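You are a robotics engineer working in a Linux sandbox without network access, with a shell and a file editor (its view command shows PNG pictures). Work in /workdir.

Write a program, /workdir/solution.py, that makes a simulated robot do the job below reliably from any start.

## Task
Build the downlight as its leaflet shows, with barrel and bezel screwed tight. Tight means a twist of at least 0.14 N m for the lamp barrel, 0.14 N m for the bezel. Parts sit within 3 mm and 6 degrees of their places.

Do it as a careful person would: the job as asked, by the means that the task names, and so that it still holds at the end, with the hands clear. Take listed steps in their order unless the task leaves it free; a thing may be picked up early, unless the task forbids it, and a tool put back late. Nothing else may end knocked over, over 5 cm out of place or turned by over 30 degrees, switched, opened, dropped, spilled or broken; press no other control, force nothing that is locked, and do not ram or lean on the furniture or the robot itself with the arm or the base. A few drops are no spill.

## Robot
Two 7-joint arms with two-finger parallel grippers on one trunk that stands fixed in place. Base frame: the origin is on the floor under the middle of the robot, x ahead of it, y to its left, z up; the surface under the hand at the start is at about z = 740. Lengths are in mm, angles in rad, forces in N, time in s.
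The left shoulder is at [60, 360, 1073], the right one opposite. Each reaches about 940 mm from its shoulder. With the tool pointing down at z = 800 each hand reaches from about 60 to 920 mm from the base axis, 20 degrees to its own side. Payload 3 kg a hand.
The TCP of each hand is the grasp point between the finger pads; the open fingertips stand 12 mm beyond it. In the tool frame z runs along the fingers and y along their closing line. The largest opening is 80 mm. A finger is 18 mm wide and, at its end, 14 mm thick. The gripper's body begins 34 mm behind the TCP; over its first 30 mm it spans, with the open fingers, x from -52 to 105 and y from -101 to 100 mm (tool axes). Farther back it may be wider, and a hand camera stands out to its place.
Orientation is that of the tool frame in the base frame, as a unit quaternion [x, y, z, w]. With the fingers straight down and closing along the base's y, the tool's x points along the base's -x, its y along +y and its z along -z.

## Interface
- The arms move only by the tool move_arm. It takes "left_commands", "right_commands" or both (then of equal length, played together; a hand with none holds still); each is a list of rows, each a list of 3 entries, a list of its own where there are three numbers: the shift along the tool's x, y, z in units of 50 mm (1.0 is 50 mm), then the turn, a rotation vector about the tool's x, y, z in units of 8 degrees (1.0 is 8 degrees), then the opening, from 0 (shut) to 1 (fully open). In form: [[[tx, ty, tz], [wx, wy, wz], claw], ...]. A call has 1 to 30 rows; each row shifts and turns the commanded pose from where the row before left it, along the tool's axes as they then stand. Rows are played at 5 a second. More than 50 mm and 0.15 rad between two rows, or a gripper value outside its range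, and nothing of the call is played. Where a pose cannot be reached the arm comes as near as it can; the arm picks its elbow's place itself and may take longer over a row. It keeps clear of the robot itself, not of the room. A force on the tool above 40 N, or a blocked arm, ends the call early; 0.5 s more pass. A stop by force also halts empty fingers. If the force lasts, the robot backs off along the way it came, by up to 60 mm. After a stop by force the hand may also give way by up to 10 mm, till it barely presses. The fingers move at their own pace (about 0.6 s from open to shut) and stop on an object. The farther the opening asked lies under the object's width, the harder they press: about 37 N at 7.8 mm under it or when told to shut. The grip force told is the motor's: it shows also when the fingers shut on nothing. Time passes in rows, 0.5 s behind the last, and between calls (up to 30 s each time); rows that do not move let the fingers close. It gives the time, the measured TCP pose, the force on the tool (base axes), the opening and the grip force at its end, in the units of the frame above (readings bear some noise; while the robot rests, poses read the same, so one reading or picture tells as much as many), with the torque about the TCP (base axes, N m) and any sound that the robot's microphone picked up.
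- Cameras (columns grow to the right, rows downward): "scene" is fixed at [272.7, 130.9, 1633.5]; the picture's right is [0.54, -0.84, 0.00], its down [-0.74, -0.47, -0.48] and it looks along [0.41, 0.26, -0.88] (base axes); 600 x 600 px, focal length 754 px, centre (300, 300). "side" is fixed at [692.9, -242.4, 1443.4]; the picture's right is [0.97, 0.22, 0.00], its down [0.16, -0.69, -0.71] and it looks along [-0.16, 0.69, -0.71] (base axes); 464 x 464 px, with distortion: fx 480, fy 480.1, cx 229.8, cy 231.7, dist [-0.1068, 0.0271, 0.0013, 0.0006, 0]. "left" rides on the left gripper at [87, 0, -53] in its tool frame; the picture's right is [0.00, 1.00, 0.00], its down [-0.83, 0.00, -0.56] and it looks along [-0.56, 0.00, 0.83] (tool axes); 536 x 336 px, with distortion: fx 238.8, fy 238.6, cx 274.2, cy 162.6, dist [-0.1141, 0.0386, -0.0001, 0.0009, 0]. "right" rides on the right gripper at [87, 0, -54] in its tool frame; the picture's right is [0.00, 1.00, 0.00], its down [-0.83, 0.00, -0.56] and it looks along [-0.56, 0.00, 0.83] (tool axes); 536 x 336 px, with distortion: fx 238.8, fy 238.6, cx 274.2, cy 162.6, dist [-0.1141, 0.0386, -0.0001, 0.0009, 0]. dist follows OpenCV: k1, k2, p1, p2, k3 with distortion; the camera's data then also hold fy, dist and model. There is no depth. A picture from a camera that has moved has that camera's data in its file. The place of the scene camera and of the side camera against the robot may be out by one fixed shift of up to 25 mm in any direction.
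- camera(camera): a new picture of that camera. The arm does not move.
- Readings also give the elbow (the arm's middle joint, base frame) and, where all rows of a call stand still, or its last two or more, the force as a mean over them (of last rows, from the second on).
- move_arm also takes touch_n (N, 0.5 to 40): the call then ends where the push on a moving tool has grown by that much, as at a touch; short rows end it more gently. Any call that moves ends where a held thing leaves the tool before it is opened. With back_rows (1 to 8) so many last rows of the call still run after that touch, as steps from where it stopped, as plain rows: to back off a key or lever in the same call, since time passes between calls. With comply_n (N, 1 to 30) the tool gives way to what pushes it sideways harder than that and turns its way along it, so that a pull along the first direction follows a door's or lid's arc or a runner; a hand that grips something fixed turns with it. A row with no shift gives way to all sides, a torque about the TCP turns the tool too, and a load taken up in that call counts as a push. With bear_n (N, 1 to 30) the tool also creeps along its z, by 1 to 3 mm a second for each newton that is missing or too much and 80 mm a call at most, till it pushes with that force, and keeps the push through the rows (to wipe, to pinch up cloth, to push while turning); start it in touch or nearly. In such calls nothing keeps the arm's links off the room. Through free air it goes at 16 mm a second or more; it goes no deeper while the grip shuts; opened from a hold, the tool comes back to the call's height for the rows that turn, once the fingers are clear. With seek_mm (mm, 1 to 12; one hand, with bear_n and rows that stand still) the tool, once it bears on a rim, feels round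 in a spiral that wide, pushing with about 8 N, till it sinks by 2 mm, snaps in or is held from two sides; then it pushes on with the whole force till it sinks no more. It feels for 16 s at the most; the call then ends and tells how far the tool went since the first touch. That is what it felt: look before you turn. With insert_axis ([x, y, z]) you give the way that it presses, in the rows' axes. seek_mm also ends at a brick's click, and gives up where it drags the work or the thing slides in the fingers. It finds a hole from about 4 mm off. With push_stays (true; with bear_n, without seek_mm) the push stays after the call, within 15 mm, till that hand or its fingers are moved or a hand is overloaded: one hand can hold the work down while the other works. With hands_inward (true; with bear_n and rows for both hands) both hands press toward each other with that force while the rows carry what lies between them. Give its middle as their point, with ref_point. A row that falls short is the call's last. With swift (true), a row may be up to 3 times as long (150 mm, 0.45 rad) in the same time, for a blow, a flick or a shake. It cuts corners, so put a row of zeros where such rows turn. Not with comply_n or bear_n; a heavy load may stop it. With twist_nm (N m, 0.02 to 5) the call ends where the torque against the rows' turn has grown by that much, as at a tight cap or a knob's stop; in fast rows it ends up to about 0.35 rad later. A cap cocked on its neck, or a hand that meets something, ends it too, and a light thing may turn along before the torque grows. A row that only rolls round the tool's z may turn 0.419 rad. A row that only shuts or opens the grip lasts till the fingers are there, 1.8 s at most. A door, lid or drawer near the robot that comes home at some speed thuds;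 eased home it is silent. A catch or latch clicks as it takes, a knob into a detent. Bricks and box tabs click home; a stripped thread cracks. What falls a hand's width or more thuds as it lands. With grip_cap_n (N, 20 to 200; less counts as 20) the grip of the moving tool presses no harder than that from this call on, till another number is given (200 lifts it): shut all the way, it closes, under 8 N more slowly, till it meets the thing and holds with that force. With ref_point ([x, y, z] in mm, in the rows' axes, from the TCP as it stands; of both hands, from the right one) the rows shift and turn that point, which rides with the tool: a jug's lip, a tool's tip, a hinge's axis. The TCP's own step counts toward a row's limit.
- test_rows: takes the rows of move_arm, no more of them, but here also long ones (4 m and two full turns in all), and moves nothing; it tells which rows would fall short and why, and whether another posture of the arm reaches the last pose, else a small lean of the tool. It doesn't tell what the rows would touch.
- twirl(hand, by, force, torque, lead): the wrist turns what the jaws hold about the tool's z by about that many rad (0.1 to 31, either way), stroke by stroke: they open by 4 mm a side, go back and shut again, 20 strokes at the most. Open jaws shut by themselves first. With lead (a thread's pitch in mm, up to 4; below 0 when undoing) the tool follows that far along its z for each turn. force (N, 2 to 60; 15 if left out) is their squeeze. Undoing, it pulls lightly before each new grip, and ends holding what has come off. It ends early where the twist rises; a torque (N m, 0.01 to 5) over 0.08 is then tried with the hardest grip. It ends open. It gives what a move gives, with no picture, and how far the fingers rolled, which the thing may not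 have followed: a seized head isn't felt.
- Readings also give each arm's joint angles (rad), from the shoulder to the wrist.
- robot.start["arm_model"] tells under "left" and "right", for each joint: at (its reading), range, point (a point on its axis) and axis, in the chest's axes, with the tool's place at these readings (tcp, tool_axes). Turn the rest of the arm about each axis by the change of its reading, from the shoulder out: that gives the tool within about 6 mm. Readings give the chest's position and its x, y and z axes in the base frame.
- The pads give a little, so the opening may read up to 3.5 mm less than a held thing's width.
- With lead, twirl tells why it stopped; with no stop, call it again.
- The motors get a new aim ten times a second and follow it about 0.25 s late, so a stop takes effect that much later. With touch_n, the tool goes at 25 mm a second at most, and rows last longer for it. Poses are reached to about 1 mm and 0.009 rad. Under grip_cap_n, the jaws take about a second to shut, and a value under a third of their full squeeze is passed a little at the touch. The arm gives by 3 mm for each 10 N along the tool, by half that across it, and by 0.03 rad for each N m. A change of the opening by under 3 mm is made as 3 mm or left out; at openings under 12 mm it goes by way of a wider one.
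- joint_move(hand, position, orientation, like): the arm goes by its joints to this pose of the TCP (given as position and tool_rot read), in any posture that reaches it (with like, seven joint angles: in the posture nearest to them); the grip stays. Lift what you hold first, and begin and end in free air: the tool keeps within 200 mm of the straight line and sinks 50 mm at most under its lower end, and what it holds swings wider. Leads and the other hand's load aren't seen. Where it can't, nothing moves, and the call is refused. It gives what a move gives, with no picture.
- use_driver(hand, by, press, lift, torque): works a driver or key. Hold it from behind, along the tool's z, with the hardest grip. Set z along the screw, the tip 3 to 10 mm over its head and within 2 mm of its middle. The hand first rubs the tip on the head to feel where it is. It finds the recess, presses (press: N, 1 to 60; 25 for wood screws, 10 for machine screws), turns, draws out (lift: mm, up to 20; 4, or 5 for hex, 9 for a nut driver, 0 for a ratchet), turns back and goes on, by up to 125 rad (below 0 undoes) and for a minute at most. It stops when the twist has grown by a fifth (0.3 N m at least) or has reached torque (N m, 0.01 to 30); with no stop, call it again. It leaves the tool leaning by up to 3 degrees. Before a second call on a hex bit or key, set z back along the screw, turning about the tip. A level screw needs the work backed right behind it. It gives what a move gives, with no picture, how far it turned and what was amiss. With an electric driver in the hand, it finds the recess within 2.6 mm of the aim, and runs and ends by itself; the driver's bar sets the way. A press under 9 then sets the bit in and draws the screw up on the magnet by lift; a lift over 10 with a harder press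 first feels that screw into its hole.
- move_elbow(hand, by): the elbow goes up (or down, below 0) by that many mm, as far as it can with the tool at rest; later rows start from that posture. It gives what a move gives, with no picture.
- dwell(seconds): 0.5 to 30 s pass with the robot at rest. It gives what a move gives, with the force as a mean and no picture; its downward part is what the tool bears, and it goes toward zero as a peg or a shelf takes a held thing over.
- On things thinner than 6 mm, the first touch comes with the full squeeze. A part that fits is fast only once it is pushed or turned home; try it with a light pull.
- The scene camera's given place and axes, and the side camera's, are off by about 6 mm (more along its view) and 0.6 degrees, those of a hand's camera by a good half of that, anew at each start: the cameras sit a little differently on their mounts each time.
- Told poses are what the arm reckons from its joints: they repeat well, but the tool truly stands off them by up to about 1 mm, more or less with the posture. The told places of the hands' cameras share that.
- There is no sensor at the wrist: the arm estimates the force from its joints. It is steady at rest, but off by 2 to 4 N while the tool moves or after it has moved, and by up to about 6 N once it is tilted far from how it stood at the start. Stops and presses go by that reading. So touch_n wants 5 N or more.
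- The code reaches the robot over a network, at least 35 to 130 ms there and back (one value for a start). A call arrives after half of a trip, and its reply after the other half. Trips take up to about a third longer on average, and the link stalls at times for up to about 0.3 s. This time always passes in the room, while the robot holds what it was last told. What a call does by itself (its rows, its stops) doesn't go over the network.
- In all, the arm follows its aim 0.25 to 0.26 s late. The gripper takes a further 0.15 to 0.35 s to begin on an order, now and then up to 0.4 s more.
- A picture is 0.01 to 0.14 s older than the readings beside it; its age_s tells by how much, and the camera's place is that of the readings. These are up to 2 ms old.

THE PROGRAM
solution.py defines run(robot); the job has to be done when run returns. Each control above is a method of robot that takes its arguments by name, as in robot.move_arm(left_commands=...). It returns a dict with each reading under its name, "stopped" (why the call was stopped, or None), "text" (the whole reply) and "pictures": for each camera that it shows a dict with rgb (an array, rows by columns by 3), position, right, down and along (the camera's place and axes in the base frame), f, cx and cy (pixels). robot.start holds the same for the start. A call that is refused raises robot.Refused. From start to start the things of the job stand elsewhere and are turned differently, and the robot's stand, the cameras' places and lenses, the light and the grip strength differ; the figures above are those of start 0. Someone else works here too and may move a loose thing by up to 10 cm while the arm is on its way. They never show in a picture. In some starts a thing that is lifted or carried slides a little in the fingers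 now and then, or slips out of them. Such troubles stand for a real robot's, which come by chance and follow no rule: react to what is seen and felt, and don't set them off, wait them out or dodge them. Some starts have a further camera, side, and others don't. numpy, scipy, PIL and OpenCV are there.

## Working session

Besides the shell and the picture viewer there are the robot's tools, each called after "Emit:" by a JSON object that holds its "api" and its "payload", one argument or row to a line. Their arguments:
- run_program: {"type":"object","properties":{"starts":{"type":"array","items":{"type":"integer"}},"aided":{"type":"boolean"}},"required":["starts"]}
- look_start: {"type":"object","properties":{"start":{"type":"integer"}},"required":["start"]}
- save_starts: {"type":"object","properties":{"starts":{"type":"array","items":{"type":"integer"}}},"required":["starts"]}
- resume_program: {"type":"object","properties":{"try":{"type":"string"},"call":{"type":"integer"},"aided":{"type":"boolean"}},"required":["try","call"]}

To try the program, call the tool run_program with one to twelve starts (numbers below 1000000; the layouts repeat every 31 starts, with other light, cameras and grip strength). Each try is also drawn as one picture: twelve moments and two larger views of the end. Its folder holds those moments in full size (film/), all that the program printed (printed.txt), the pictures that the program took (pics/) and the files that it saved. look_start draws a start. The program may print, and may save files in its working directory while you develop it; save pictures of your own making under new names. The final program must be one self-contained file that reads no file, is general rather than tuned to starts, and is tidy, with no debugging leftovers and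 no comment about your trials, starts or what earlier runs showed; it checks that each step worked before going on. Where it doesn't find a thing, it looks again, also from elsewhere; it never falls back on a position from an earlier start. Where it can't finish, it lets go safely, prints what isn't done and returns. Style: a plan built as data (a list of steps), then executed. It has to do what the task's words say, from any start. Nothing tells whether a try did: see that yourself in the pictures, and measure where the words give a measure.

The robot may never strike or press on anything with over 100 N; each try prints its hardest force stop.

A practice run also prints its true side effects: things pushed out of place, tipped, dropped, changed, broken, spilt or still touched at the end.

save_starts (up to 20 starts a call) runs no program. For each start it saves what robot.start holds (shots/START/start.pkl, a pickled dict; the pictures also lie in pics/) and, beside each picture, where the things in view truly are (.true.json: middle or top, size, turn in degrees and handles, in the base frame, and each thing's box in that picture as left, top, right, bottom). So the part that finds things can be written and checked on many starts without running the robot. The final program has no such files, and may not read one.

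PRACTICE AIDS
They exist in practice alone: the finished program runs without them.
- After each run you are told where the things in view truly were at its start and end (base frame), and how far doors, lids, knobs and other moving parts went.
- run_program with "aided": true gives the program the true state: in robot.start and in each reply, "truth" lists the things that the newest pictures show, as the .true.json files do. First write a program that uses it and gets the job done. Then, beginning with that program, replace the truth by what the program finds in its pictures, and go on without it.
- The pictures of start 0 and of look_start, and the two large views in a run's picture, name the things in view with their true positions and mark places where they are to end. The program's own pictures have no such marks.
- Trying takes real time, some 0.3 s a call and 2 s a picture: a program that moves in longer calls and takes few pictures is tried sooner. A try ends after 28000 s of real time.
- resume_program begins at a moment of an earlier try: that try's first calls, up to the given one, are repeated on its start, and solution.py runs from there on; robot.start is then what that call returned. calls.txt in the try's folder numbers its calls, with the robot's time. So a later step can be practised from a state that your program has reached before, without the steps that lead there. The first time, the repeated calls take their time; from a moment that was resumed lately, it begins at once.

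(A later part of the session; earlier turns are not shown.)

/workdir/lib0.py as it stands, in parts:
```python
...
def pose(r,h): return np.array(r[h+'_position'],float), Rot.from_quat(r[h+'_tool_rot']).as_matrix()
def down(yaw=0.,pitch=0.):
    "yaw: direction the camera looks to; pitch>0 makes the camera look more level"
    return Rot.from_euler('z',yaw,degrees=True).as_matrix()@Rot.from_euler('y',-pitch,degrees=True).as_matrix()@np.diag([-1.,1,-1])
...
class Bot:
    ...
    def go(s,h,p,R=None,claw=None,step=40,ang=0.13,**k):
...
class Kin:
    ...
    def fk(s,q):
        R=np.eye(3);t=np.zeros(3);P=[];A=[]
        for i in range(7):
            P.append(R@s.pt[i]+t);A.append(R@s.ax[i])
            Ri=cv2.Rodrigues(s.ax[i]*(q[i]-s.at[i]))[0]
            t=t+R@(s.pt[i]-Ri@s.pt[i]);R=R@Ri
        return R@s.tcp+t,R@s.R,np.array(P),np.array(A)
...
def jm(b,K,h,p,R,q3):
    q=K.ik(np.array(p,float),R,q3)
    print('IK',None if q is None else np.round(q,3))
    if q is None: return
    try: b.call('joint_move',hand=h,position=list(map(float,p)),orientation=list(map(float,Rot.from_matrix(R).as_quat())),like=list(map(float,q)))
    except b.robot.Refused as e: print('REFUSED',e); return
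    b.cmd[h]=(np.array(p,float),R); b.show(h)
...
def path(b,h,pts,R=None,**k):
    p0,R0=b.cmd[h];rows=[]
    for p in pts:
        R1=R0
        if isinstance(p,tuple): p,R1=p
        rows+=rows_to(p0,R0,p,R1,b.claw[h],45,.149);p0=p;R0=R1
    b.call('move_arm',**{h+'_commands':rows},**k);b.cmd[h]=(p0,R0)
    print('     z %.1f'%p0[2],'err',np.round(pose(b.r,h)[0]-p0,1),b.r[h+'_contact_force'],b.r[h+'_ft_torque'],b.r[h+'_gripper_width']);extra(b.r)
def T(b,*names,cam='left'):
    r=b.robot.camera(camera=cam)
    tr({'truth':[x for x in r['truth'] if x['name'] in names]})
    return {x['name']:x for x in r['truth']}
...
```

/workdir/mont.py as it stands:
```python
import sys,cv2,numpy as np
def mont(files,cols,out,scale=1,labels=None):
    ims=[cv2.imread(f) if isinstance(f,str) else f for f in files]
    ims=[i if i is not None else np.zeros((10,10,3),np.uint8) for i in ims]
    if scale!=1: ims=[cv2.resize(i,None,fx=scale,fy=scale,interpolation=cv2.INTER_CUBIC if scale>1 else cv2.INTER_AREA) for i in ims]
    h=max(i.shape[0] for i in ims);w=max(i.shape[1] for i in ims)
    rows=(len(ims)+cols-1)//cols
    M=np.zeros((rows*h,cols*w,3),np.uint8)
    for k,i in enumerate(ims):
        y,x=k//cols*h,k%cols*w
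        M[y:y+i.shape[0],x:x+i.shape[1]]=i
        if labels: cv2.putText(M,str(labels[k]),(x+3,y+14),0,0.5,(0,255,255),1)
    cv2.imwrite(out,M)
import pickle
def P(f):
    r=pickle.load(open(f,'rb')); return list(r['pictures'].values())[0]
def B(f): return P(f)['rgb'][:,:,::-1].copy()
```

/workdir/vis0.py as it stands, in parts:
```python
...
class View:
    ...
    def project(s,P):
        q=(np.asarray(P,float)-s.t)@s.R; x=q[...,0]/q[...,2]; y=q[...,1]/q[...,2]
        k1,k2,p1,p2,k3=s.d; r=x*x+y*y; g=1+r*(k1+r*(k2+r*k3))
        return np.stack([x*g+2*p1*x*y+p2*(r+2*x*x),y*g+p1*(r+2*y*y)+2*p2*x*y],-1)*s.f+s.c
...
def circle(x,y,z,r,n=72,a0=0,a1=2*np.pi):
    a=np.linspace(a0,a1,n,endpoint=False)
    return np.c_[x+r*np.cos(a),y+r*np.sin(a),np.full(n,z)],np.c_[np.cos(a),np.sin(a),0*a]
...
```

Emit:
{"api": "run_program", "payload": {
  "starts": [2],
  "aided": true
}}

```text
start 2: the program ran to its end; ended at 159 s after 113 calls; force stops 0; side effects: none; picture: runs/017_start2/film.png
truly, at the start (base frame, mm): heat sink middle [634.0, 307.0, 763.0], turned -150.0 degrees; led module middle [641.0, 227.0, 744.0], turned 75.0 degrees; spring clip middle [778.0, 339.0, 754.0], turned -57.0 degrees; spring clip middle [737.0, 404.0, 754.0], turned 123.0 degrees; reflector middle [607.0, 58.0, 750.0], turned 119.0 degrees; frosted lens middle [735.0, 175.0, 746.0], turned -84.0 degrees; lamp barrel middle [492.0, 272.0, 757.0], turned 101.0 degrees; bezel middle [708.0, 77.0, 750.0], turned 153.0 degrees; red plug middle [540.0, -22.0, 746.0], turned 90.0 degrees; green plug middle [592.0, -22.0, 746.0], turned 90.0 degrees; blue plug middle [488.0, -22.0, 746.0], turned 90.0 degrees; yellow plug middle [644.0, -22.0, 746.0], turned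 90.0 degrees
truly, at the end (base frame, mm): heat sink middle [634.0, 307.0, 763.0], turned -150.0 degrees; led module middle [641.0, 227.0, 744.0], turned 75.0 degrees; spring clip middle [778.0, 339.0, 754.0], turned -57.0 degrees; spring clip middle [737.0, 404.0, 754.0], turned 123.0 degrees; reflector middle [607.0, 58.0, 750.0], turned 119.0 degrees; frosted lens middle [735.0, 175.0, 746.0], turned -84.0 degrees; lamp barrel middle [492.0, 272.0, 757.0], turned 101.0 degrees; bezel middle [708.0, 77.0, 750.0], turned 153.0 degrees; clip holder middle [757.0, 372.0, 748.0], turned -57.0 degrees; green plug middle [592.0, -22.0, 746.0], turned 90.0 degrees; yellow plug middle [644.0, -22.0, 746.0], turned 90.0 degrees; red plug middle [540.0, -22.0, 746.0], turned 90.0 degrees; blue plug middle [488.0, -22.0, 746.0], turned 90.0 degrees; downlight leaflet middle [960.0, 279.0, 873.0], turned -89.0 degrees
    [[600.1, 280.2, 900.0], [-0.258, 0.966, 0.001, 0.001], [1.1, 0.6, -0.6], [0.08, 0.09, -0.05], 79.9, 0.1, [0.607, 0.276, -0.459, 2.231, 0.192, 0.672, 0.536], [209.9, 300.1, 1357.1]]
TEST half [[0.1, 0.4, 0.2, 0.2, 0.2, 0.2, 0.2, 0.2, 0.3, 0.2], [0.2, 0.4, 0.3, 0.3, 0.1, 0.1, 0.2, 0.1, 0.2, 0.1], [-1.0, -2.2, -3.0, -4.0, -5.0, -6.2, -7.1, -8.0, -9.1, -10.0]]
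IK [ 0.649  0.281 -0.5    2.23   0.214  0.675  0.521]
joint_move {'hand': 'left', 'position': [600.0, 280.0, 900.0], 'orientation': [-0.2588190451025207, 0.9659258262890682, 0.0, 0.0], 'like': [0.6489026618401149, 0.28080849586857415, -0.5, 2.2302074882931233, 0.21434898269026012, 0.6745999635442224, 0.5207098584702379]} t 125.3 stop None pics [] real 0.3
    [[600.0, 280.2, 899.5], [-0.258, 0.966, 0.001, 0.001], [0.9, -0.2, 0.2], [0.11, 0.1, 0.02], 79.9, 0.0, [0.606, 0.276, -0.457, 2.231, 0.192, 0.672, 0.536], [209.9, 299.9, 1356.9]]
TEST one [[-0.2, 0.1, 0.1, 0.0, -0.1, 0.1, 0.0, 0.2, 0.1, 0.0], [0.2, 0.3, 0.3, 0.4, 0.4, 0.5, 0.4, 0.2, 0.3, 0.2], [-1.3, -2.4, -3.3, -4.5, -4.4, -5.6, -6.8, -7.8, -8.8, -9.9]]
IK [ 0.649  0.281 -0.5    2.23   0.214  0.675  0.521]
joint_move {'hand': 'left', 'position': [600.0, 280.0, 900.0], 'orientation': [-0.2588190451025207, 0.9659258262890682, 0.0, 0.0], 'like': [0.6489026618401149, 0.28080849586857415, -0.5, 2.2302074882931233, 0.21434898269026012, 0.6745999635442224, 0.5207098584702379]} t 134.6 stop None pics [] real 0.4
    [[600.0, 279.5, 899.6], [-0.258, 0.966, 0.001, 0.001], [-0.3, 0.8, -0.3], [-0.01, 0.01, -0.05], 79.9, 0.2, [0.604, 0.274, -0.454, 2.232, 0.19, 0.67, 0.539], [210.1, 301.1, 1357.0]]
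TEST updown [[0.0, -0.2, -0.1, -0.1, 0.0, -0.1, -0.1, 0.1], [0.3, 0.3, 0.0, 0.2, 0.1, 0.0, 0.1, 0.0], [-0.1, 0.2, 0.4, -0.2, -0.2, 0.0, -0.2, 0.4]]
IK [ 0.649  0.281 -0.5    2.23   0.214  0.675  0.521]
joint_move {'hand': 'left', 'position': [600.0, 280.0, 900.0], 'orientation': [-0.2588190451025207, 0.9659258262890682, 0.0, 0.0], 'like': [0.6489026618401149, 0.28080849586857415, -0.5, 2.2302074882931233, 0.21434898269026012, 0.6745999635442224, 0.5207098584702379]} t 150.4 stop None pics [] real 0.3
    [[600.1, 280.0, 900.3], [-0.258, 0.966, 0.001, 0.001], [-0.6, 1.1, 0.5], [-0.08, -0.11, -0.06], 79.9, 0.0, [0.599, 0.274, -0.45, 2.231, 0.187, 0.672, 0.539], [210.0, 300.9, 1357.0]]
TEST .3 [[0.1, 0.1, 0.1, 0.1, -0.3, -0.2, -0.2, -0.2, 0.0, -0.1], [0.0, 0.0, 0.0, 0.0, -0.1, -0.2, -0.1, -0.1, 0.2, 0.1], [0.3, -1.0, -0.9, -0.9, -2.1, -2.0, -2.0, -2.0, -3.2, -3.0]]
```

```bash
cd /workdir; grep TEST runs/017_start2/printed.txt; grep want runs/015_start2/printed.txt | cut -c1-100
```

```text
TEST tiny+roll [[0.0, -0.1, 0.2, -0.2, 0.3, 0.1], [-0.1, 0.3, -0.1, 0.0, 0.0, 0.1], [-0.7, -2.0, -2.0, -3.2, -4.4, -5.1]]
TEST roll [[0.0, 0.0, -0.1, -0.1, 0.0, 0.0], [0.3, 0.2, 0.1, -0.3, 0.4, -0.1], [0.0, 0.0, 0.2, -0.3, 0.0, 0.2]]
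TEST grip [[0.2, 0.3, 0.3, 0.2, 0.3, -0.1], [0.0, -0.2, -0.1, 0.1, 0.0, 0.1], [-0.2, 0.0, 0.0, -0.1, -0.3, -0.3]]
TEST sixth [[0.2, 0.4, 0.3, 0.3, 0.1, 0.3, 0.3, 0.2, 0.3, 0.0], [0.0, 0.1, 0.2, 0.1, 0.1, 0.1, 0.2, 0.1, 0.3, 0.1], [-1.4, -2.2, -3.2, -4.3, -6.2, -7.6, -8.2, -9.2, -10.2, -12.3]]
TEST half [[0.1, 0.4, 0.2, 0.2, 0.2, 0.2, 0.2, 0.2, 0.3, 0.2], [0.2, 0.4, 0.3, 0.3, 0.1, 0.1, 0.2, 0.1, 0.2, 0.1], [-1.0, -2.2, -3.0, -4.0, -5.0, -6.2, -7.1, -8.0, -9.1, -10.0]]
TEST one [[-0.2, 0.1, 0.1, 0.0, -0.1, 0.1, 0.0, 0.2, 0.1, 0.0], [0.2, 0.3, 0.3, 0.4, 0.4, 0.5, 0.4, 0.2, 0.3, 0.2], [-1.3, -2.4, -3.3, -4.5, -4.4, -5.6, -6.8, -7.8, -8.8, -9.9]]
TEST updown [[0.0, -0.2, -0.1, -0.1, 0.0, -0.1, -0.1, 0.1], [0.3, 0.3, 0.0, 0.2, 0.1, 0.0, 0.1, 0.0], [-0.1, 0.2, 0.4, -0.2, -0.2, 0.0, -0.2, 0.4]]
TEST .3 [[0.1, 0.1, 0.1, 0.1, -0.3, -0.2, -0.2, -0.2, 0.0, -0.1], [0.0, 0.0, 0.0, 0.0, -0.1, -0.2, -0.1, -0.1, 0.2, 0.1], [0.3, -1.0, -0.9, -0.9, -2.1, -2.0, -2.0, -2.0, -3.2, -3.0]]
    want [656.  271.  792.4] err [ 0.4 -0.2 -0.1] [-0.19 -0.17  0.02]
    want [656.  271.  792.4] err [-0.2 -0.1  0.3] [0.   0.11 0.11]
    want [656.  271.  792.4] err [-0.1 -0.1  0. ] [ 0.24  0.08 -0.16]
    want [655.8 271.  849.4] err [-0.3 -0.1 -0.6] [0.16 0.16 0.08]
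    want [608.4  56.8 789.4] err [-0.2  0.1  0.2] [-0.17  0.19  0.02]
    want [608.4  56.8 765.4] err [ 0.   0.5 -0.4] [-0.17  0.19  0.02]
    want [608.4  56.8 789.4] err [-0.1  0.3  0.6] [-0.17  0.19  0.13]
    want [608.4  56.8 789.4] err [ 0.2  0.1 -0.3] [ 0.16  0.04 -0.26]
    want [608.4  56.8 765.4] err [-0.3 -0.1 -0.4] [ 0.06  0.1  -0.  ]
    want [608.4  56.8 849.4] err [-0.4 -0.3 -0.4] [ 0.06  0.1  -0.  ]
    want [655.8 271.  836.4] err [ 0.1 -0.3 -0.3] [ 0.06  0.1  -0.  ]
    want [655.8 271.  859.4] err [ 0.1  0.4 -0.6] [ 0.06  0.1  -0.  ]
    want [736.4 173.6 789.4] err [-0.2  0.4  0.5] [-0.03  0.11 -0.09]
    want [736.4 173.6 755.4] err [0.  0.3 0.3] [ 0.    0.   -0.09]
    want [736.4 173.6 789.4] err [-0.4  0.3 -0.2] [ 0.    0.   -0.09]
    want [736.4 173.6 789.4] err [ 0.3 -0.5  0. ] [ 0.1  -0.06 -0.  ]
    want [736.4 173.6 755.4] err [-0.4 -0.4  0.3] [ 0.1  -0.06  0.25]
    want [736.4 173.6 849.4] err [-0.1 -0.1 -0.2] [ 0.1  -0.06  0.25]
    want [655.8 271.  833.4] err [-0.2 -0.1  0.4] [-0.1   0.06  0.1 ]
    want [655.8 271.  859.4] err [-0.3 -0.1  0.3] [-0.16 -0.04  0.16]
    want [709.4  76.  789.4] err [-0.2  0.3 -0.1] [ 0.  0. -0.]
    want [709.4  76.  762.4] err [-0.3  0.2 -0.4] [ 0.  0. -0.]
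    want [709.4  76.  864.4] err [0.1 0.1 0.4] [ 0.  0. -0.]
    want [655.8 271.  847.4] err [0.3 0.1 0.3] [ 0.11  0.2  -0.1 ]
```

```bash
cd /workdir; cat > solution.py <<'E'
import sys; sys.path.insert(0,'/workdir')
from lib0 import *
def run(robot):
    b=Bot(robot);L='left';b.v=False;K=Kin(robot.start,'left')
    b.go('right',[450,-330,1100],down())
    p=np.array([600,280,900.])
    def test(name,calls,n):
        jm(b,K,L,p,down(30),-0.5);out=[]
        for i in range(n):
            for rows in calls: r=robot.move_arm(left_commands=rows)
            out.append(np.round(np.r_[np.array(r['left_position'])-p,np.degrees(Rot.from_matrix(pose(r,L)[1]@down(30).T).as_rotvec())],2))
        print('TEST',name,np.array(out).T.tolist())
    test('x.26',[[[[.26/50,0,0],[0,0,0],1]]*30],3)
    test('roll.03',[[[[0,0,0],[0,0,.03/8],1]]*30],3)
    test('roll.14',[[[[0,0,0],[0,0,.14/8],1]]*30],3)
    test('pitch.14',[[[[0,0,0],[0,.14/8,0],1]]*30],3)
E
```

```text
(no output)
```

Emit:
{"api": "run_program", "payload": {
  "starts": [2],
  "aided": true
}}

```text
start 2: the program ran to its end; ended at 88 s after 17 calls; force stops 0; side effects: none; picture: runs/018_start2/film.png
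truly, at the start (base frame, mm): heat sink middle [634.0, 307.0, 763.0], turned -150.0 degrees; led module middle [641.0, 227.0, 744.0], turned 75.0 degrees; spring clip middle [778.0, 339.0, 754.0], turned -57.0 degrees; spring clip middle [737.0, 404.0, 754.0], turned 123.0 degrees; reflector middle [607.0, 58.0, 750.0], turned 119.0 degrees; frosted lens middle [735.0, 175.0, 746.0], turned -84.0 degrees; lamp barrel middle [492.0, 272.0, 757.0], turned 101.0 degrees; bezel middle [708.0, 77.0, 750.0], turned 153.0 degrees; red plug middle [540.0, -22.0, 746.0], turned 90.0 degrees; green plug middle [592.0, -22.0, 746.0], turned 90.0 degrees; blue plug middle [488.0, -22.0, 746.0], turned 90.0 degrees; yellow plug middle [644.0, -22.0, 746.0], turned 90.0 degrees
truly, at the end (base frame, mm): heat sink middle [634.0, 307.0, 763.0], turned -150.0 degrees; led module middle [641.0, 227.0, 744.0], turned 75.0 degrees; spring clip middle [778.0, 339.0, 754.0], turned -57.0 degrees; spring clip middle [737.0, 404.0, 754.0], turned 123.0 degrees; reflector middle [607.0, 58.0, 750.0], turned 119.0 degrees; frosted lens middle [735.0, 175.0, 746.0], turned -84.0 degrees; lamp barrel middle [492.0, 272.0, 757.0], turned 101.0 degrees; bezel middle [708.0, 77.0, 750.0], turned 153.0 degrees; clip holder middle [757.0, 372.0, 748.0], turned -57.0 degrees; green plug middle [592.0, -22.0, 746.0], turned 90.0 degrees; yellow plug middle [644.0, -22.0, 746.0], turned 90.0 degrees; red plug middle [540.0, -22.0, 746.0], turned 90.0 degrees; blue plug middle [488.0, -22.0, 746.0], turned 90.0 degrees; downlight leaflet middle [960.0, 279.0, 873.0], turned -89.0 degrees
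.28080849586857415, -0.5, 2.2302074882931233, 0.21434898269026012, 0.6745999635442224, 0.5207098584702379]} t 5.8 stop None pics [] real 0.9
    [[600.3, 279.7, 900.3], [-0.258, 0.966, 0.0, 0.001], [-0.2, -1.2, 0.5], [0.13, -0.11, -0.08], 79.9, 0.0, [0.621, 0.276, -0.471, 2.232, 0.199, 0.67, 0.531], [208.9, 299.1, 1357.0]]
TEST x.26 [[-7.7, -15.0, -22.7], [-4.7, -8.8, -13.2], [0.3, -0.6, -0.3], [-0.08, -0.08, -0.08], [-0.14, -0.14, -0.14], [-0.09, -0.09, -0.09]]
IK [ 0.649  0.281 -0.5    2.23   0.214  0.675  0.521]
joint_move {'hand': 'left', 'position': [600.0, 280.0, 900.0], 'orientation': [-0.2588190451025207, 0.9659258262890682, 0.0, 0.0], 'like': [0.6489026618401149, 0.28080849586857415, -0.5, 2.2302074882931233, 0.21434898269026012, 0.6745999635442224, 0.5207098584702379]} t 26.8 stop None pics [] real 0.6
    [[599.9, 280.0, 899.8], [-0.258, 0.966, -0.001, 0.0], [0.1, 1.0, -0.2], [-0.08, 0.06, -0.08], 79.9, 0.1, [0.614, 0.274, -0.464, 2.234, 0.197, 0.67, 0.531], [208.8, 300.1, 1357.0]]
TEST roll.03 [[-0.3, -0.3, -0.3], [0.0, 0.0, 0.0], [0.0, 0.0, 0.0], [0.03, -0.08, -0.08], [-0.11, -0.14, -0.14], [-0.57, -1.62, -2.59]]
IK [ 0.649  0.281 -0.5    2.23   0.214  0.675  0.521]
joint_move {'hand': 'left', 'position': [600.0, 280.0, 900.0], 'orientation': [-0.2588190451025207, 0.9659258262890682, 0.0, 0.0], 'like': [0.6489026618401149, 0.28080849586857415, -0.5, 2.2302074882931233, 0.21434898269026012, 0.6745999635442224, 0.5207098584702379]} t 47.5 stop None pics [] real 0.7
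    [[599.8, 280.1, 900.1], [-0.26, 0.966, 0.0, 0.001], [-0.7, -0.1, -0.2], [0.0, -0.13, -0.06], 79.9, 0.0, [0.614, 0.274, -0.464, 2.234, 0.195, 0.668, 0.536], [209.0, 300.0, 1357.0]]
TEST roll.14 [[-0.5, -0.3, -0.4], [0.1, 0.1, 0.2], [0.3, 0.3, 0.4], [0.06, 0.06, -0.05], [-0.22, -0.22, -0.25], [-3.98, -8.44, -12.51]]
IK [ 0.649  0.281 -0.5    2.23   0.214  0.675  0.521]
joint_move {'hand': 'left', 'position': [600.0, 280.0, 900.0], 'orientation': [-0.2588190451025207, 0.9659258262890682, 0.0, 0.0], 'like': [0.6489026618401149, 0.28080849586857415, -0.5, 2.2302074882931233, 0.21434898269026012, 0.6745999635442224, 0.5207098584702379]} t 68.5 stop None pics [] real 0.6
    [[599.4, 280.2, 899.8], [-0.259, 0.966, 0.0, -0.001], [0.7, 0.7, -0.2], [-0.06, 0.14, -0.09], 79.9, 0.0, [0.604, 0.274, -0.456, 2.231, 0.194, 0.674, 0.536], [209.9, 301.1, 1356.9]]
TEST pitch.14 [[-0.4, -0.2, 0.4], [-0.1, -0.3, 0.1], [0.0, 0.0, 0.0], [-2.18, -3.93, -6.15], [3.69, 7.14, 10.96], [-0.06, -0.03, -0.14]]
```

```bash
cd /workdir; grep TEST runs/018_start2/printed.txt
```

```text
TEST x.26 [[-7.7, -15.0, -22.7], [-4.7, -8.8, -13.2], [0.3, -0.6, -0.3], [-0.08, -0.08, -0.08], [-0.14, -0.14, -0.14], [-0.09, -0.09, -0.09]]
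TEST roll.03 [[-0.3, -0.3, -0.3], [0.0, 0.0, 0.0], [0.0, 0.0, 0.0], [0.03, -0.08, -0.08], [-0.11, -0.14, -0.14], [-0.57, -1.62, -2.59]]
TEST roll.14 [[-0.5, -0.3, -0.4], [0.1, 0.1, 0.2], [0.3, 0.3, 0.4], [0.06, 0.06, -0.05], [-0.22, -0.22, -0.25], [-3.98, -8.44, -12.51]]
TEST pitch.14 [[-0.4, -0.2, 0.4], [-0.1, -0.3, 0.1], [0.0, 0.0, 0.0], [-2.18, -3.93, -6.15], [3.69, 7.14, 10.96], [-0.06, -0.03, -0.14]]
```

```bash
cd /workdir; python -c "
from lib0 import *
import json
np.set_printoptions(precision=2,suppress=True,linewidth=150)
s=pickle.load(open('shots/2/start.pkl','rb'));print(s.keys())
K=Kin(s,'left');print(K.at,K.lim,K.pt,K.ax,K.tcp,K.R,sep='\n')
x,R,P,A=K.fk(np.zeros(7));print(x,R,P,A,sep='\n')
for i in range(31):
    s=pickle.load(open('shots/%d/start.pkl'%i,'rb'))
    print(i,s['left_position'],s['left_joint angles'],s['right_position'],s['chest position'],list(s['pictures']))
"; python -c "
from mont import *
mont(['shots/%d/pics/000_scene.png'%i for i in range(31)],7,'pics/m1.png',0.47,range(31))"
```

```text
dict_keys(['stopped', 'text', 'time_s', 'left_position', 'left_tool_rot', 'left_contact_force', 'left_ft_torque', 'left_gripper_width', 'left_grasp_force', 'left_joint angles', 'left_elbow', 'right_position', 'right_tool_rot', 'right_contact_force', 'right_ft_torque', 'right_gripper_width', 'right_grasp_force', 'right_joint angles', 'right_elbow', 'chest position', 'chest axes', 'pictures', 'arm_model'])
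[ 0.09 -0.83 -0.16  2.86 -0.13  1.11  0.04]
[[-2.86  2.86]
 [-1.73  1.73]
 [-2.86  2.86]
 [ 0.1   3.04]
 [-2.86  2.86]
 [-0.58  3.12]
 [-3.65  2.08]]
[[  60.   359.9 1073. ]
 [  60.   359.9 1073. ]
 [-171.4  381.4 1287.2]
 [-115.2  389.2 1347.1]
 [ 265.1  383.6 1249. ]
 [ 265.1  383.6 1249. ]
 [ 353.1  379.7 1142.1]]
[[ 0.    0.   -1.  ]
 [ 0.09  1.    0.  ]
 [ 0.73 -0.07 -0.68]
 [-0.02  0.99 -0.12]
 [-0.89  0.04  0.45]
 [ 0.04  1.   -0.  ]
 [-0.    0.    1.  ]]
[ 353.2  379.5 1042.1]
[[-1.  0.  0.]
 [ 0.  1. -0.]
 [-0. -0. -1.]]
[ -27.83  359.9  1980.07]
[[ 1. -0.  0.]
 [ 0.  1.  0.]
 [-0. -0.  1.]]
[[  60.    359.9  1073.  ]
 [  60.    359.9  1073.  ]
 [  60.04  359.95 1389.05]
 [ 142.54  359.9  1389.02]
 [  60.09  359.93 1773.06]
 [  60.09  359.93 1773.06]
 [ -27.85  359.93 1880.07]]
[[ 0.  0. -1.]
 [-0.  1.  0.]
 [-0. -0. -1.]
 [-0.  1. -0.]
 [-0.  0. -1.]
 [ 0.  1. -0.]
 [-0. -0. -1.]]
0 [262.5, 407.8, 1103.0] [0.115, -1.262, -0.246, 2.864, -0.234, 1.531, 0.049] [520.4, 18.1, 1100.7] [-0.1, -0.1, 1073.1] ['scene', 'right', 'left', 'side']
1 [435.8, 514.9, 1097.0] [-0.426, -0.452, 0.031, 2.464, 0.016, 1.129, -0.405] [484.4, 30.8, 1081.8] [-0.0, 0.2, 1072.9] ['scene', 'right', 'left', 'side']
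2 [353.1, 380.0, 1042.0] [0.093, -0.826, -0.159, 2.857, -0.127, 1.107, 0.042] [563.5, 4.5, 1078.7] [0.0, -0.1, 1073.0] ['scene', 'right', 'left', 'side']
3 [328.3, 453.2, 1102.5] [-0.276, -0.899, -0.049, 2.744, -0.038, 1.299, -0.295] [519.6, 36.9, 1002.7] [0.1, -0.0, 1073.1] ['scene', 'right', 'left', 'side']
4 [369.9, 402.5, 1063.8] [-0.157, -0.759, 0.019, 2.768, 0.016, 1.134, -0.15] [406.9, 58.7, 1094.8] [-0.1, -0.1, 1073.0] ['scene', 'right', 'left', 'side']
5 [429.9, 397.0, 1043.0] [-0.117, -0.515, 0.017, 2.658, 0.01, 0.997, -0.106] [407.7, -52.0, 1095.1] [-0.0, -0.1, 1072.9] ['scene', 'right', 'left', 'side']
6 [393.4, 330.1, 993.7] [0.017, -0.569, 0.079, 2.834, 0.052, 0.876, 0.049] [482.8, -41.7, 1036.4] [-0.0, 0.2, 1072.9] ['scene', 'right', 'left', 'side']
7 [403.4, 410.3, 1098.8] [-0.099, -0.656, -0.04, 2.613, -0.026, 1.187, -0.12] [480.9, -66.1, 1023.1] [-0.0, -0.0, 1073.0] ['scene', 'right', 'left', 'side']
8 [402.7, 394.3, 1081.9] [-0.059, -0.654, -0.037, 2.655, -0.024, 1.14, -0.077] [482.5, -51.9, 993.0] [-0.1, 0.1, 1073.1] ['scene', 'right', 'left', 'side']
9 [306.8, 468.1, 1103.0] [-0.347, -0.958, -0.052, 2.772, -0.044, 1.33, -0.367] [409.1, 36.7, 1098.3] [0.1, -0.1, 1073.1] ['scene', 'right', 'left', 'side']
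10 [447.1, 404.3, 1001.9] [-0.157, -0.387, 0.044, 2.669, 0.021, 0.86, -0.129] [408.3, 48.2, 1063.5] [-0.0, -0.0, 1073.0] ['scene', 'right', 'left', 'side']
11 [388.6, 361.4, 1098.3] [0.023, -0.724, -0.023, 2.656, -0.016, 1.21, 0.009] [633.2, 40.5, 1010.7] [0.1, 0.0, 1073.2] ['scene', 'right', 'left', 'side']
12 [396.3, 338.0, 1012.6] [-0.012, -0.597, 0.08, 2.801, 0.056, 0.939, 0.021] [407.0, -53.1, 1053.8] [-0.0, 0.2, 1073.1] ['scene', 'right', 'left', 'side']
13 [456.9, 403.2, 1013.7] [-0.157, -0.377, 0.049, 2.625, 0.023, 0.894, -0.126] [519.6, -83.4, 1031.1] [0.0, 0.1, 1073.0] ['scene', 'right', 'left', 'side']
14 [343.3, 442.4, 1094.2] [-0.248, -0.852, -0.031, 2.74, -0.021, 1.253, -0.26] [408.4, 43.0, 1085.8] [0.0, -0.0, 1073.2] ['scene', 'right', 'left', 'side']
15 [274.5, 399.9, 1103.2] [0.007, -1.19, -0.141, 2.857, -0.131, 1.473, -0.033] [567.7, 18.8, 1008.7] [0.1, -0.1, 1073.0] ['scene', 'right', 'left', 'side']
16 [321.7, 423.9, 1072.1] [0.082, -0.988, -0.284, 2.84, -0.248, 1.276, -0.007] [483.6, 24.6, 1060.1] [0.1, -0.1, 1072.9] ['scene', 'right', 'left', 'side']
17 [391.1, 377.4, 1070.4] [-0.019, -0.693, -0.03, 2.71, -0.021, 1.124, -0.033] [603.4, -6.3, 1009.4] [-0.0, -0.0, 1073.0] ['scene', 'right', 'left', 'side']
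18 [379.1, 411.9, 1077.9] [-0.106, -0.731, -0.049, 2.714, -0.037, 1.157, -0.129] [637.4, -29.6, 996.0] [-0.0, -0.1, 1073.0] ['scene', 'right', 'left', 'side']
19 [426.7, 370.6, 1084.8] [0.012, -0.576, -0.037, 2.594, -0.023, 1.124, -0.009] [614.9, 37.3, 1004.7] [-0.2, -0.3, 1073.1] ['scene', 'right', 'left', 'side']
20 [366.7, 488.0, 1056.4] [-0.407, -0.677, 0.01, 2.737, 0.007, 1.08, -0.4] [405.1, 66.6, 1092.0] [-0.0, -0.1, 1073.1] ['scene', 'right', 'left', 'side']
21 [289.5, 388.9, 1103.1] [0.093, -1.134, -0.166, 2.834, -0.148, 1.438, 0.04] [480.7, 66.4, 1031.2] [0.2, -0.1, 1073.0] ['scene', 'right', 'left', 'side']
22 [347.5, 438.7, 1103.7] [-0.213, -0.845, -0.045, 2.712, -0.035, 1.272, -0.232] [481.3, 59.4, 1027.1] [0.0, -0.1, 1073.0] ['scene', 'right', 'left', 'side']
23 [342.9, 392.4, 1049.1] [0.08, -0.874, -0.187, 2.861, -0.155, 1.154, 0.023] [484.8, -9.1, 1035.3] [0.1, -0.0, 1073.1] ['scene', 'right', 'left', 'side']
24 [351.7, 404.7, 1071.1] [0.072, -0.855, -0.204, 2.791, -0.164, 1.201, -0.003] [481.7, 58.0, 1027.1] [-0.0, -0.0, 1073.0] ['scene', 'right', 'left', 'side']
25 [407.6, 483.6, 1039.7] [-0.377, -0.522, 0.035, 2.672, 0.019, 0.99, -0.358] [407.5, 44.4, 1075.2] [0.1, -0.1, 1073.0] ['scene', 'right', 'left', 'side']
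26 [377.9, 419.1, 1095.4] [-0.145, -0.742, -0.033, 2.676, -0.024, 1.21, -0.161] [549.7, 39.2, 1092.5] [0.0, -0.0, 1073.1] ['scene', 'right', 'left', 'side']
27 [442.0, 380.5, 995.6] [-0.086, -0.4, 0.033, 2.698, 0.017, 0.843, -0.066] [594.7, -24.2, 1020.3] [0.0, 0.0, 1073.0] ['scene', 'right', 'left', 'side']
28 [385.8, 420.0, 1090.1] [-0.18, -0.71, -0.002, 2.67, 0.0, 1.182, -0.18] [408.9, -37.1, 1088.5] [-0.1, -0.2, 1073.1] ['scene', 'right', 'left', 'side']
29 [407.5, 401.8, 1002.8] [-0.162, -0.529, 0.045, 2.78, 0.03, 0.892, -0.143] [408.3, 43.7, 1067.7] [-0.0, 0.0, 1073.0] ['scene', 'right', 'left', 'side']
30 [434.3, 458.2, 1040.9] [-0.293, -0.459, 0.037, 2.62, 0.019, 0.981, -0.272] [482.6, -50.0, 1037.8] [-0.1, 0.1, 1073.1] ['scene', 'right', 'left', 'side']
```

View /workdir/pics/m1.png

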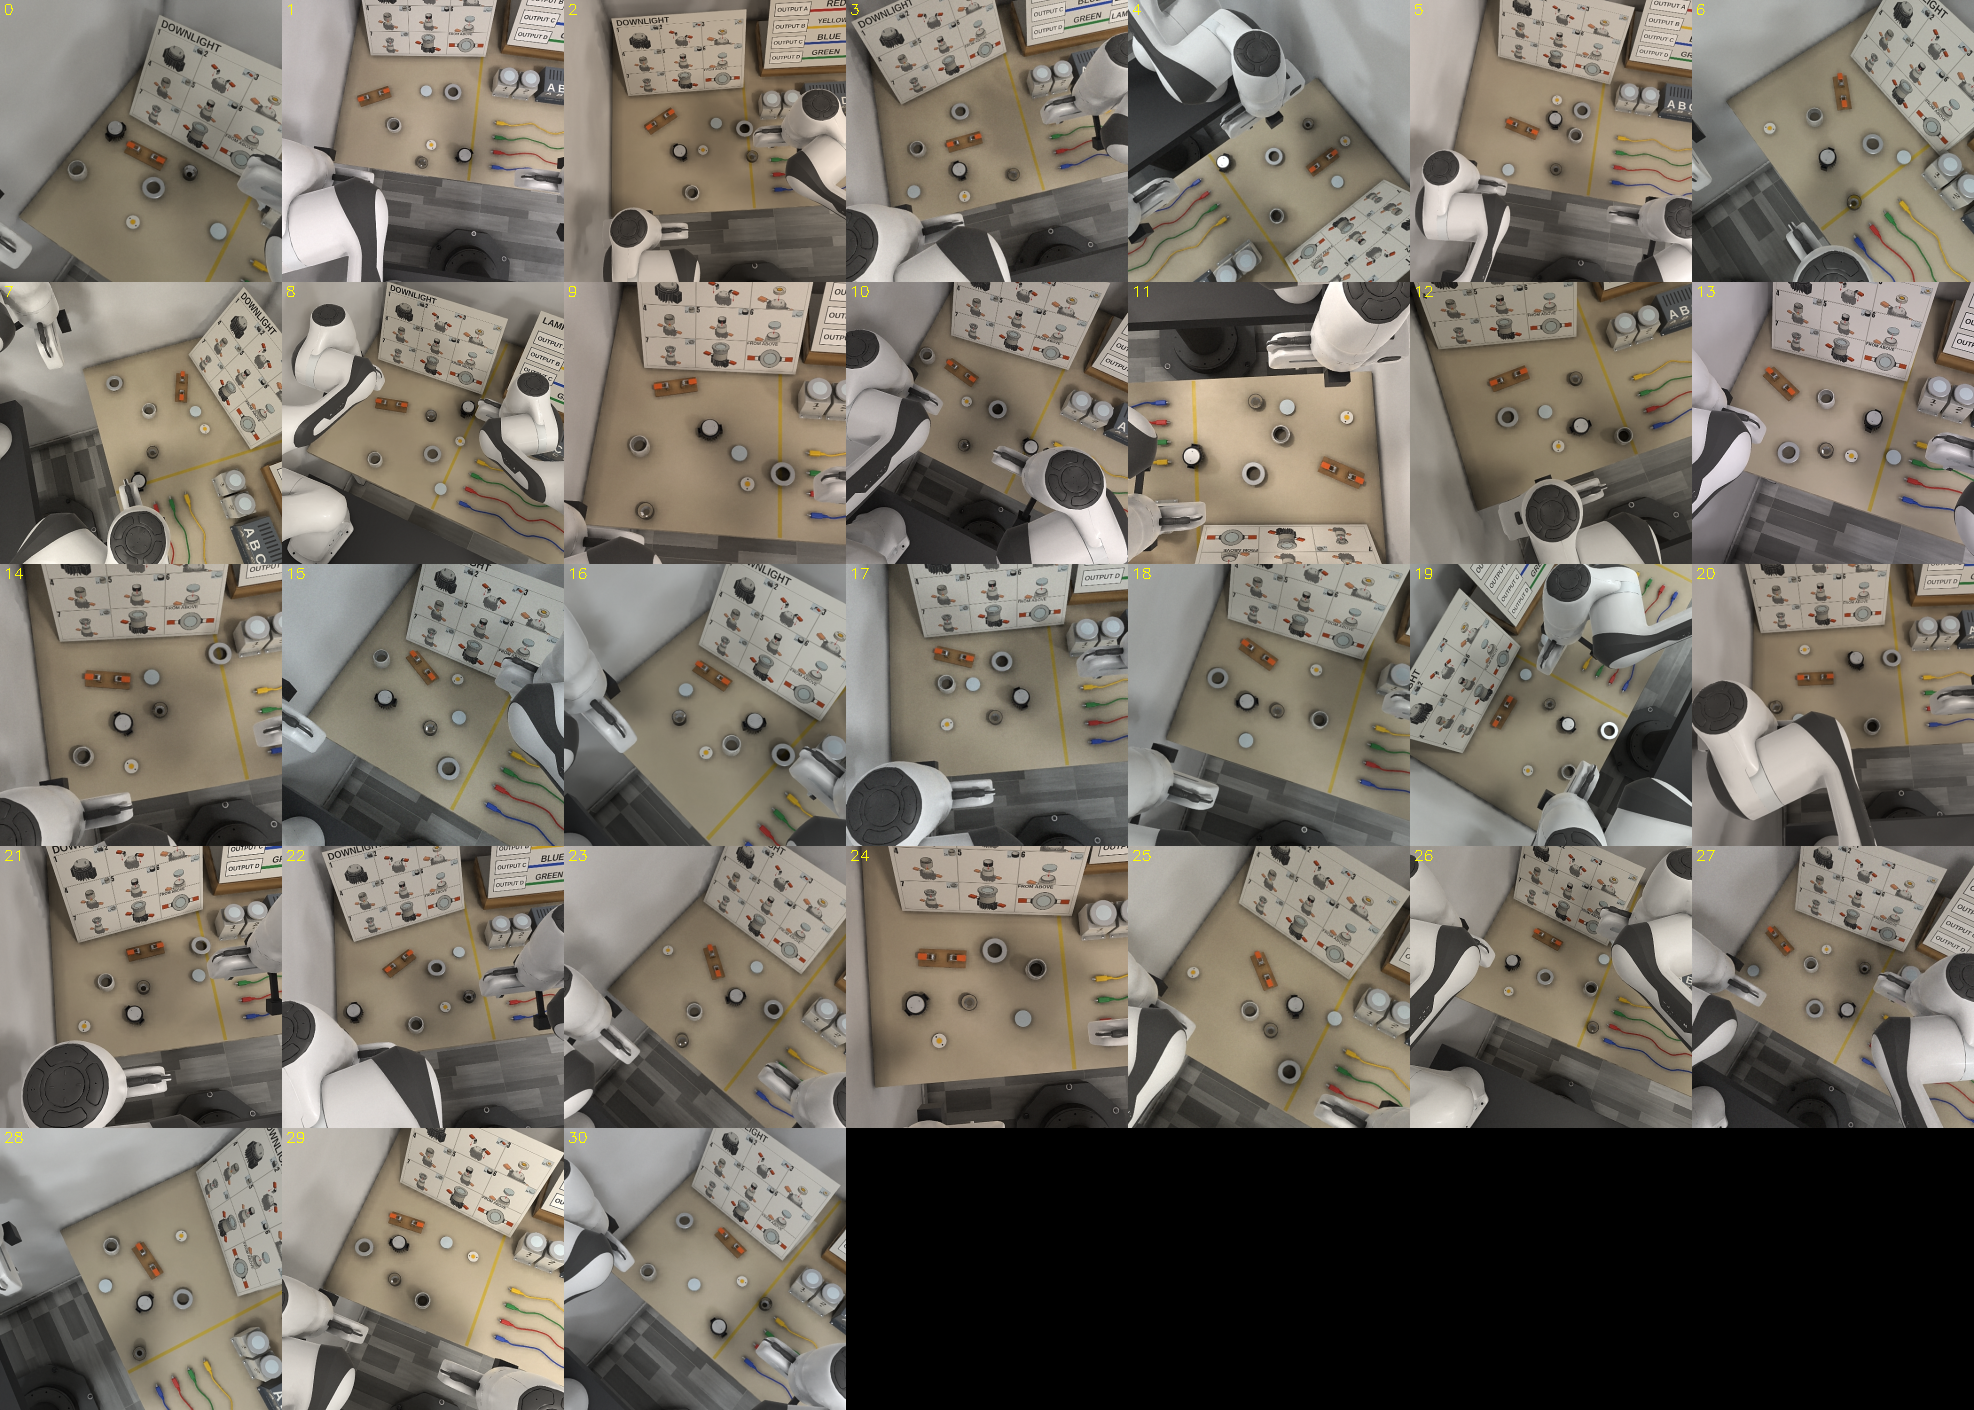

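```bash
cd /workdir; cat > t3.py <<'E'
from lib0 import *
from vis0 import *
from mont import mont
import json,glob
ARM=[(1,0,70,0,65),(1,0,0,70,62),(1,0,0,140,60),(2,0,0,200,58),(2,40,30,280,62),(2,82.5,58,316,64),(3,82.5,-58,316,64),(3,40,-30,360,62),(3,0,0,410,58),
(4,0,0,470,58),(4,0,30,520,52),(4,0,70,580,35),(4,0,80,640,40),(4,0,72,700,62),(4,0,20,700,55),(5,0,-10,700,52),(5,-88,0,700,52),(5,-88,0,655,50),(6,-88,0,770,46)]
def frames(K,q):
    R=np.eye(3);t=np.zeros(3);F=[]
    for i in range(7):
        Ri=cv2.Rodrigues(K.ax[i]*(q[i]-K.at[i]))[0]
        t=t+R@(K.pt[i]-Ri@K.pt[i]);R=R@Ri;F.append((R,t))
    return F
def spheres(K,q):
    F0=frames(K,np.zeros(7));F=frames(K,q);out=[]
    for j,x,y,z,r in ARM:
        p=K.pt[0]+[x,y,z]; p=F0[j][0].T@(p-F0[j][1]); out.append(np.r_[F[j][0]@p+F[j][1],r])
    return np.array(out)
if __name__=='__main__':
    ims=[]
    for i in (8,26,20,4,19,10):
        s=pickle.load(open('shots/%d/start.pkl'%i,'rb'));v=View(s['pictures']['scene']);im=v.rgb[:,:,::-1].copy()
        for h in('left','right'):
            K=Kin(s,h)
            for p in spheres(K,K.at):
                d=((p[:3]-v.t)@v.R)[2]
                if d>100: cv2.circle(im,tuple(int(a) for a in v.project(p[:3])),int(p[3]*v.f[0]/d),(0,0,255),1)
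        ims.append(im)
    mont(ims,3,'pics/m1.png')
    s=pickle.load(open('shots/2/start.pkl','rb'));K=Kin(s,'left')
    S=spheres(K,[-0.466, 0.625, 0.539, 2.079, -0.578, 0.585, -3.143]);print(np.round(S[:,1]+S[:,3]))
    for i in range(31):
        T={}
        for f in glob.glob('shots/%d/pics/*.true.json'%i):
            for t in json.load(open(f))['things']: T[t['name']]=t
        print(i,[(T[k]['centre'],T[k]['size'],T[k]['yaw'],T[k]['tilt']) for k in T if 'leaflet' in k], [k for k in T if 'plug' not in k][8:])
E
python t3.py
```

```text
[487. 440. 457. 470. 518. 550. 440. 460. 478. 463. 471. 474. 472. 472.
 419. 389. 357. 355. 351.]
0 [] []
1 [] []
2 [] []
3 [] []
4 [] []
5 [] []
6 [] []
7 [] []
8 [] ['wiring chart']
9 [] []
10 [] []
11 [([817.0, 286.0, 873.0], [420.0, 193.0, 265.0], -93.0, 0)] ['wiring chart', 'clip holder']
12 [] []
13 [] []
14 [] []
15 [([822.0, 229.0, 873.0], [420.0, 193.0, 265.0], -86.0, 0)] ['clip holder', 'wiring chart']
16 [] []
17 [([938.0, 231.0, 873.0], [420.0, 193.0, 265.0], -89.0, 0)] []
18 [] []
19 [([865.0, 245.0, 873.0], [420.0, 193.0, 265.0], -87.0, 0)] ['downlight leaflet', 'wiring chart']
20 [] []
21 [] []
22 [] []
23 [] []
24 [] []
25 [] []
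26 [] []
27 [] ['wiring chart']
28 [] []
29 [] []
30 [] []
```

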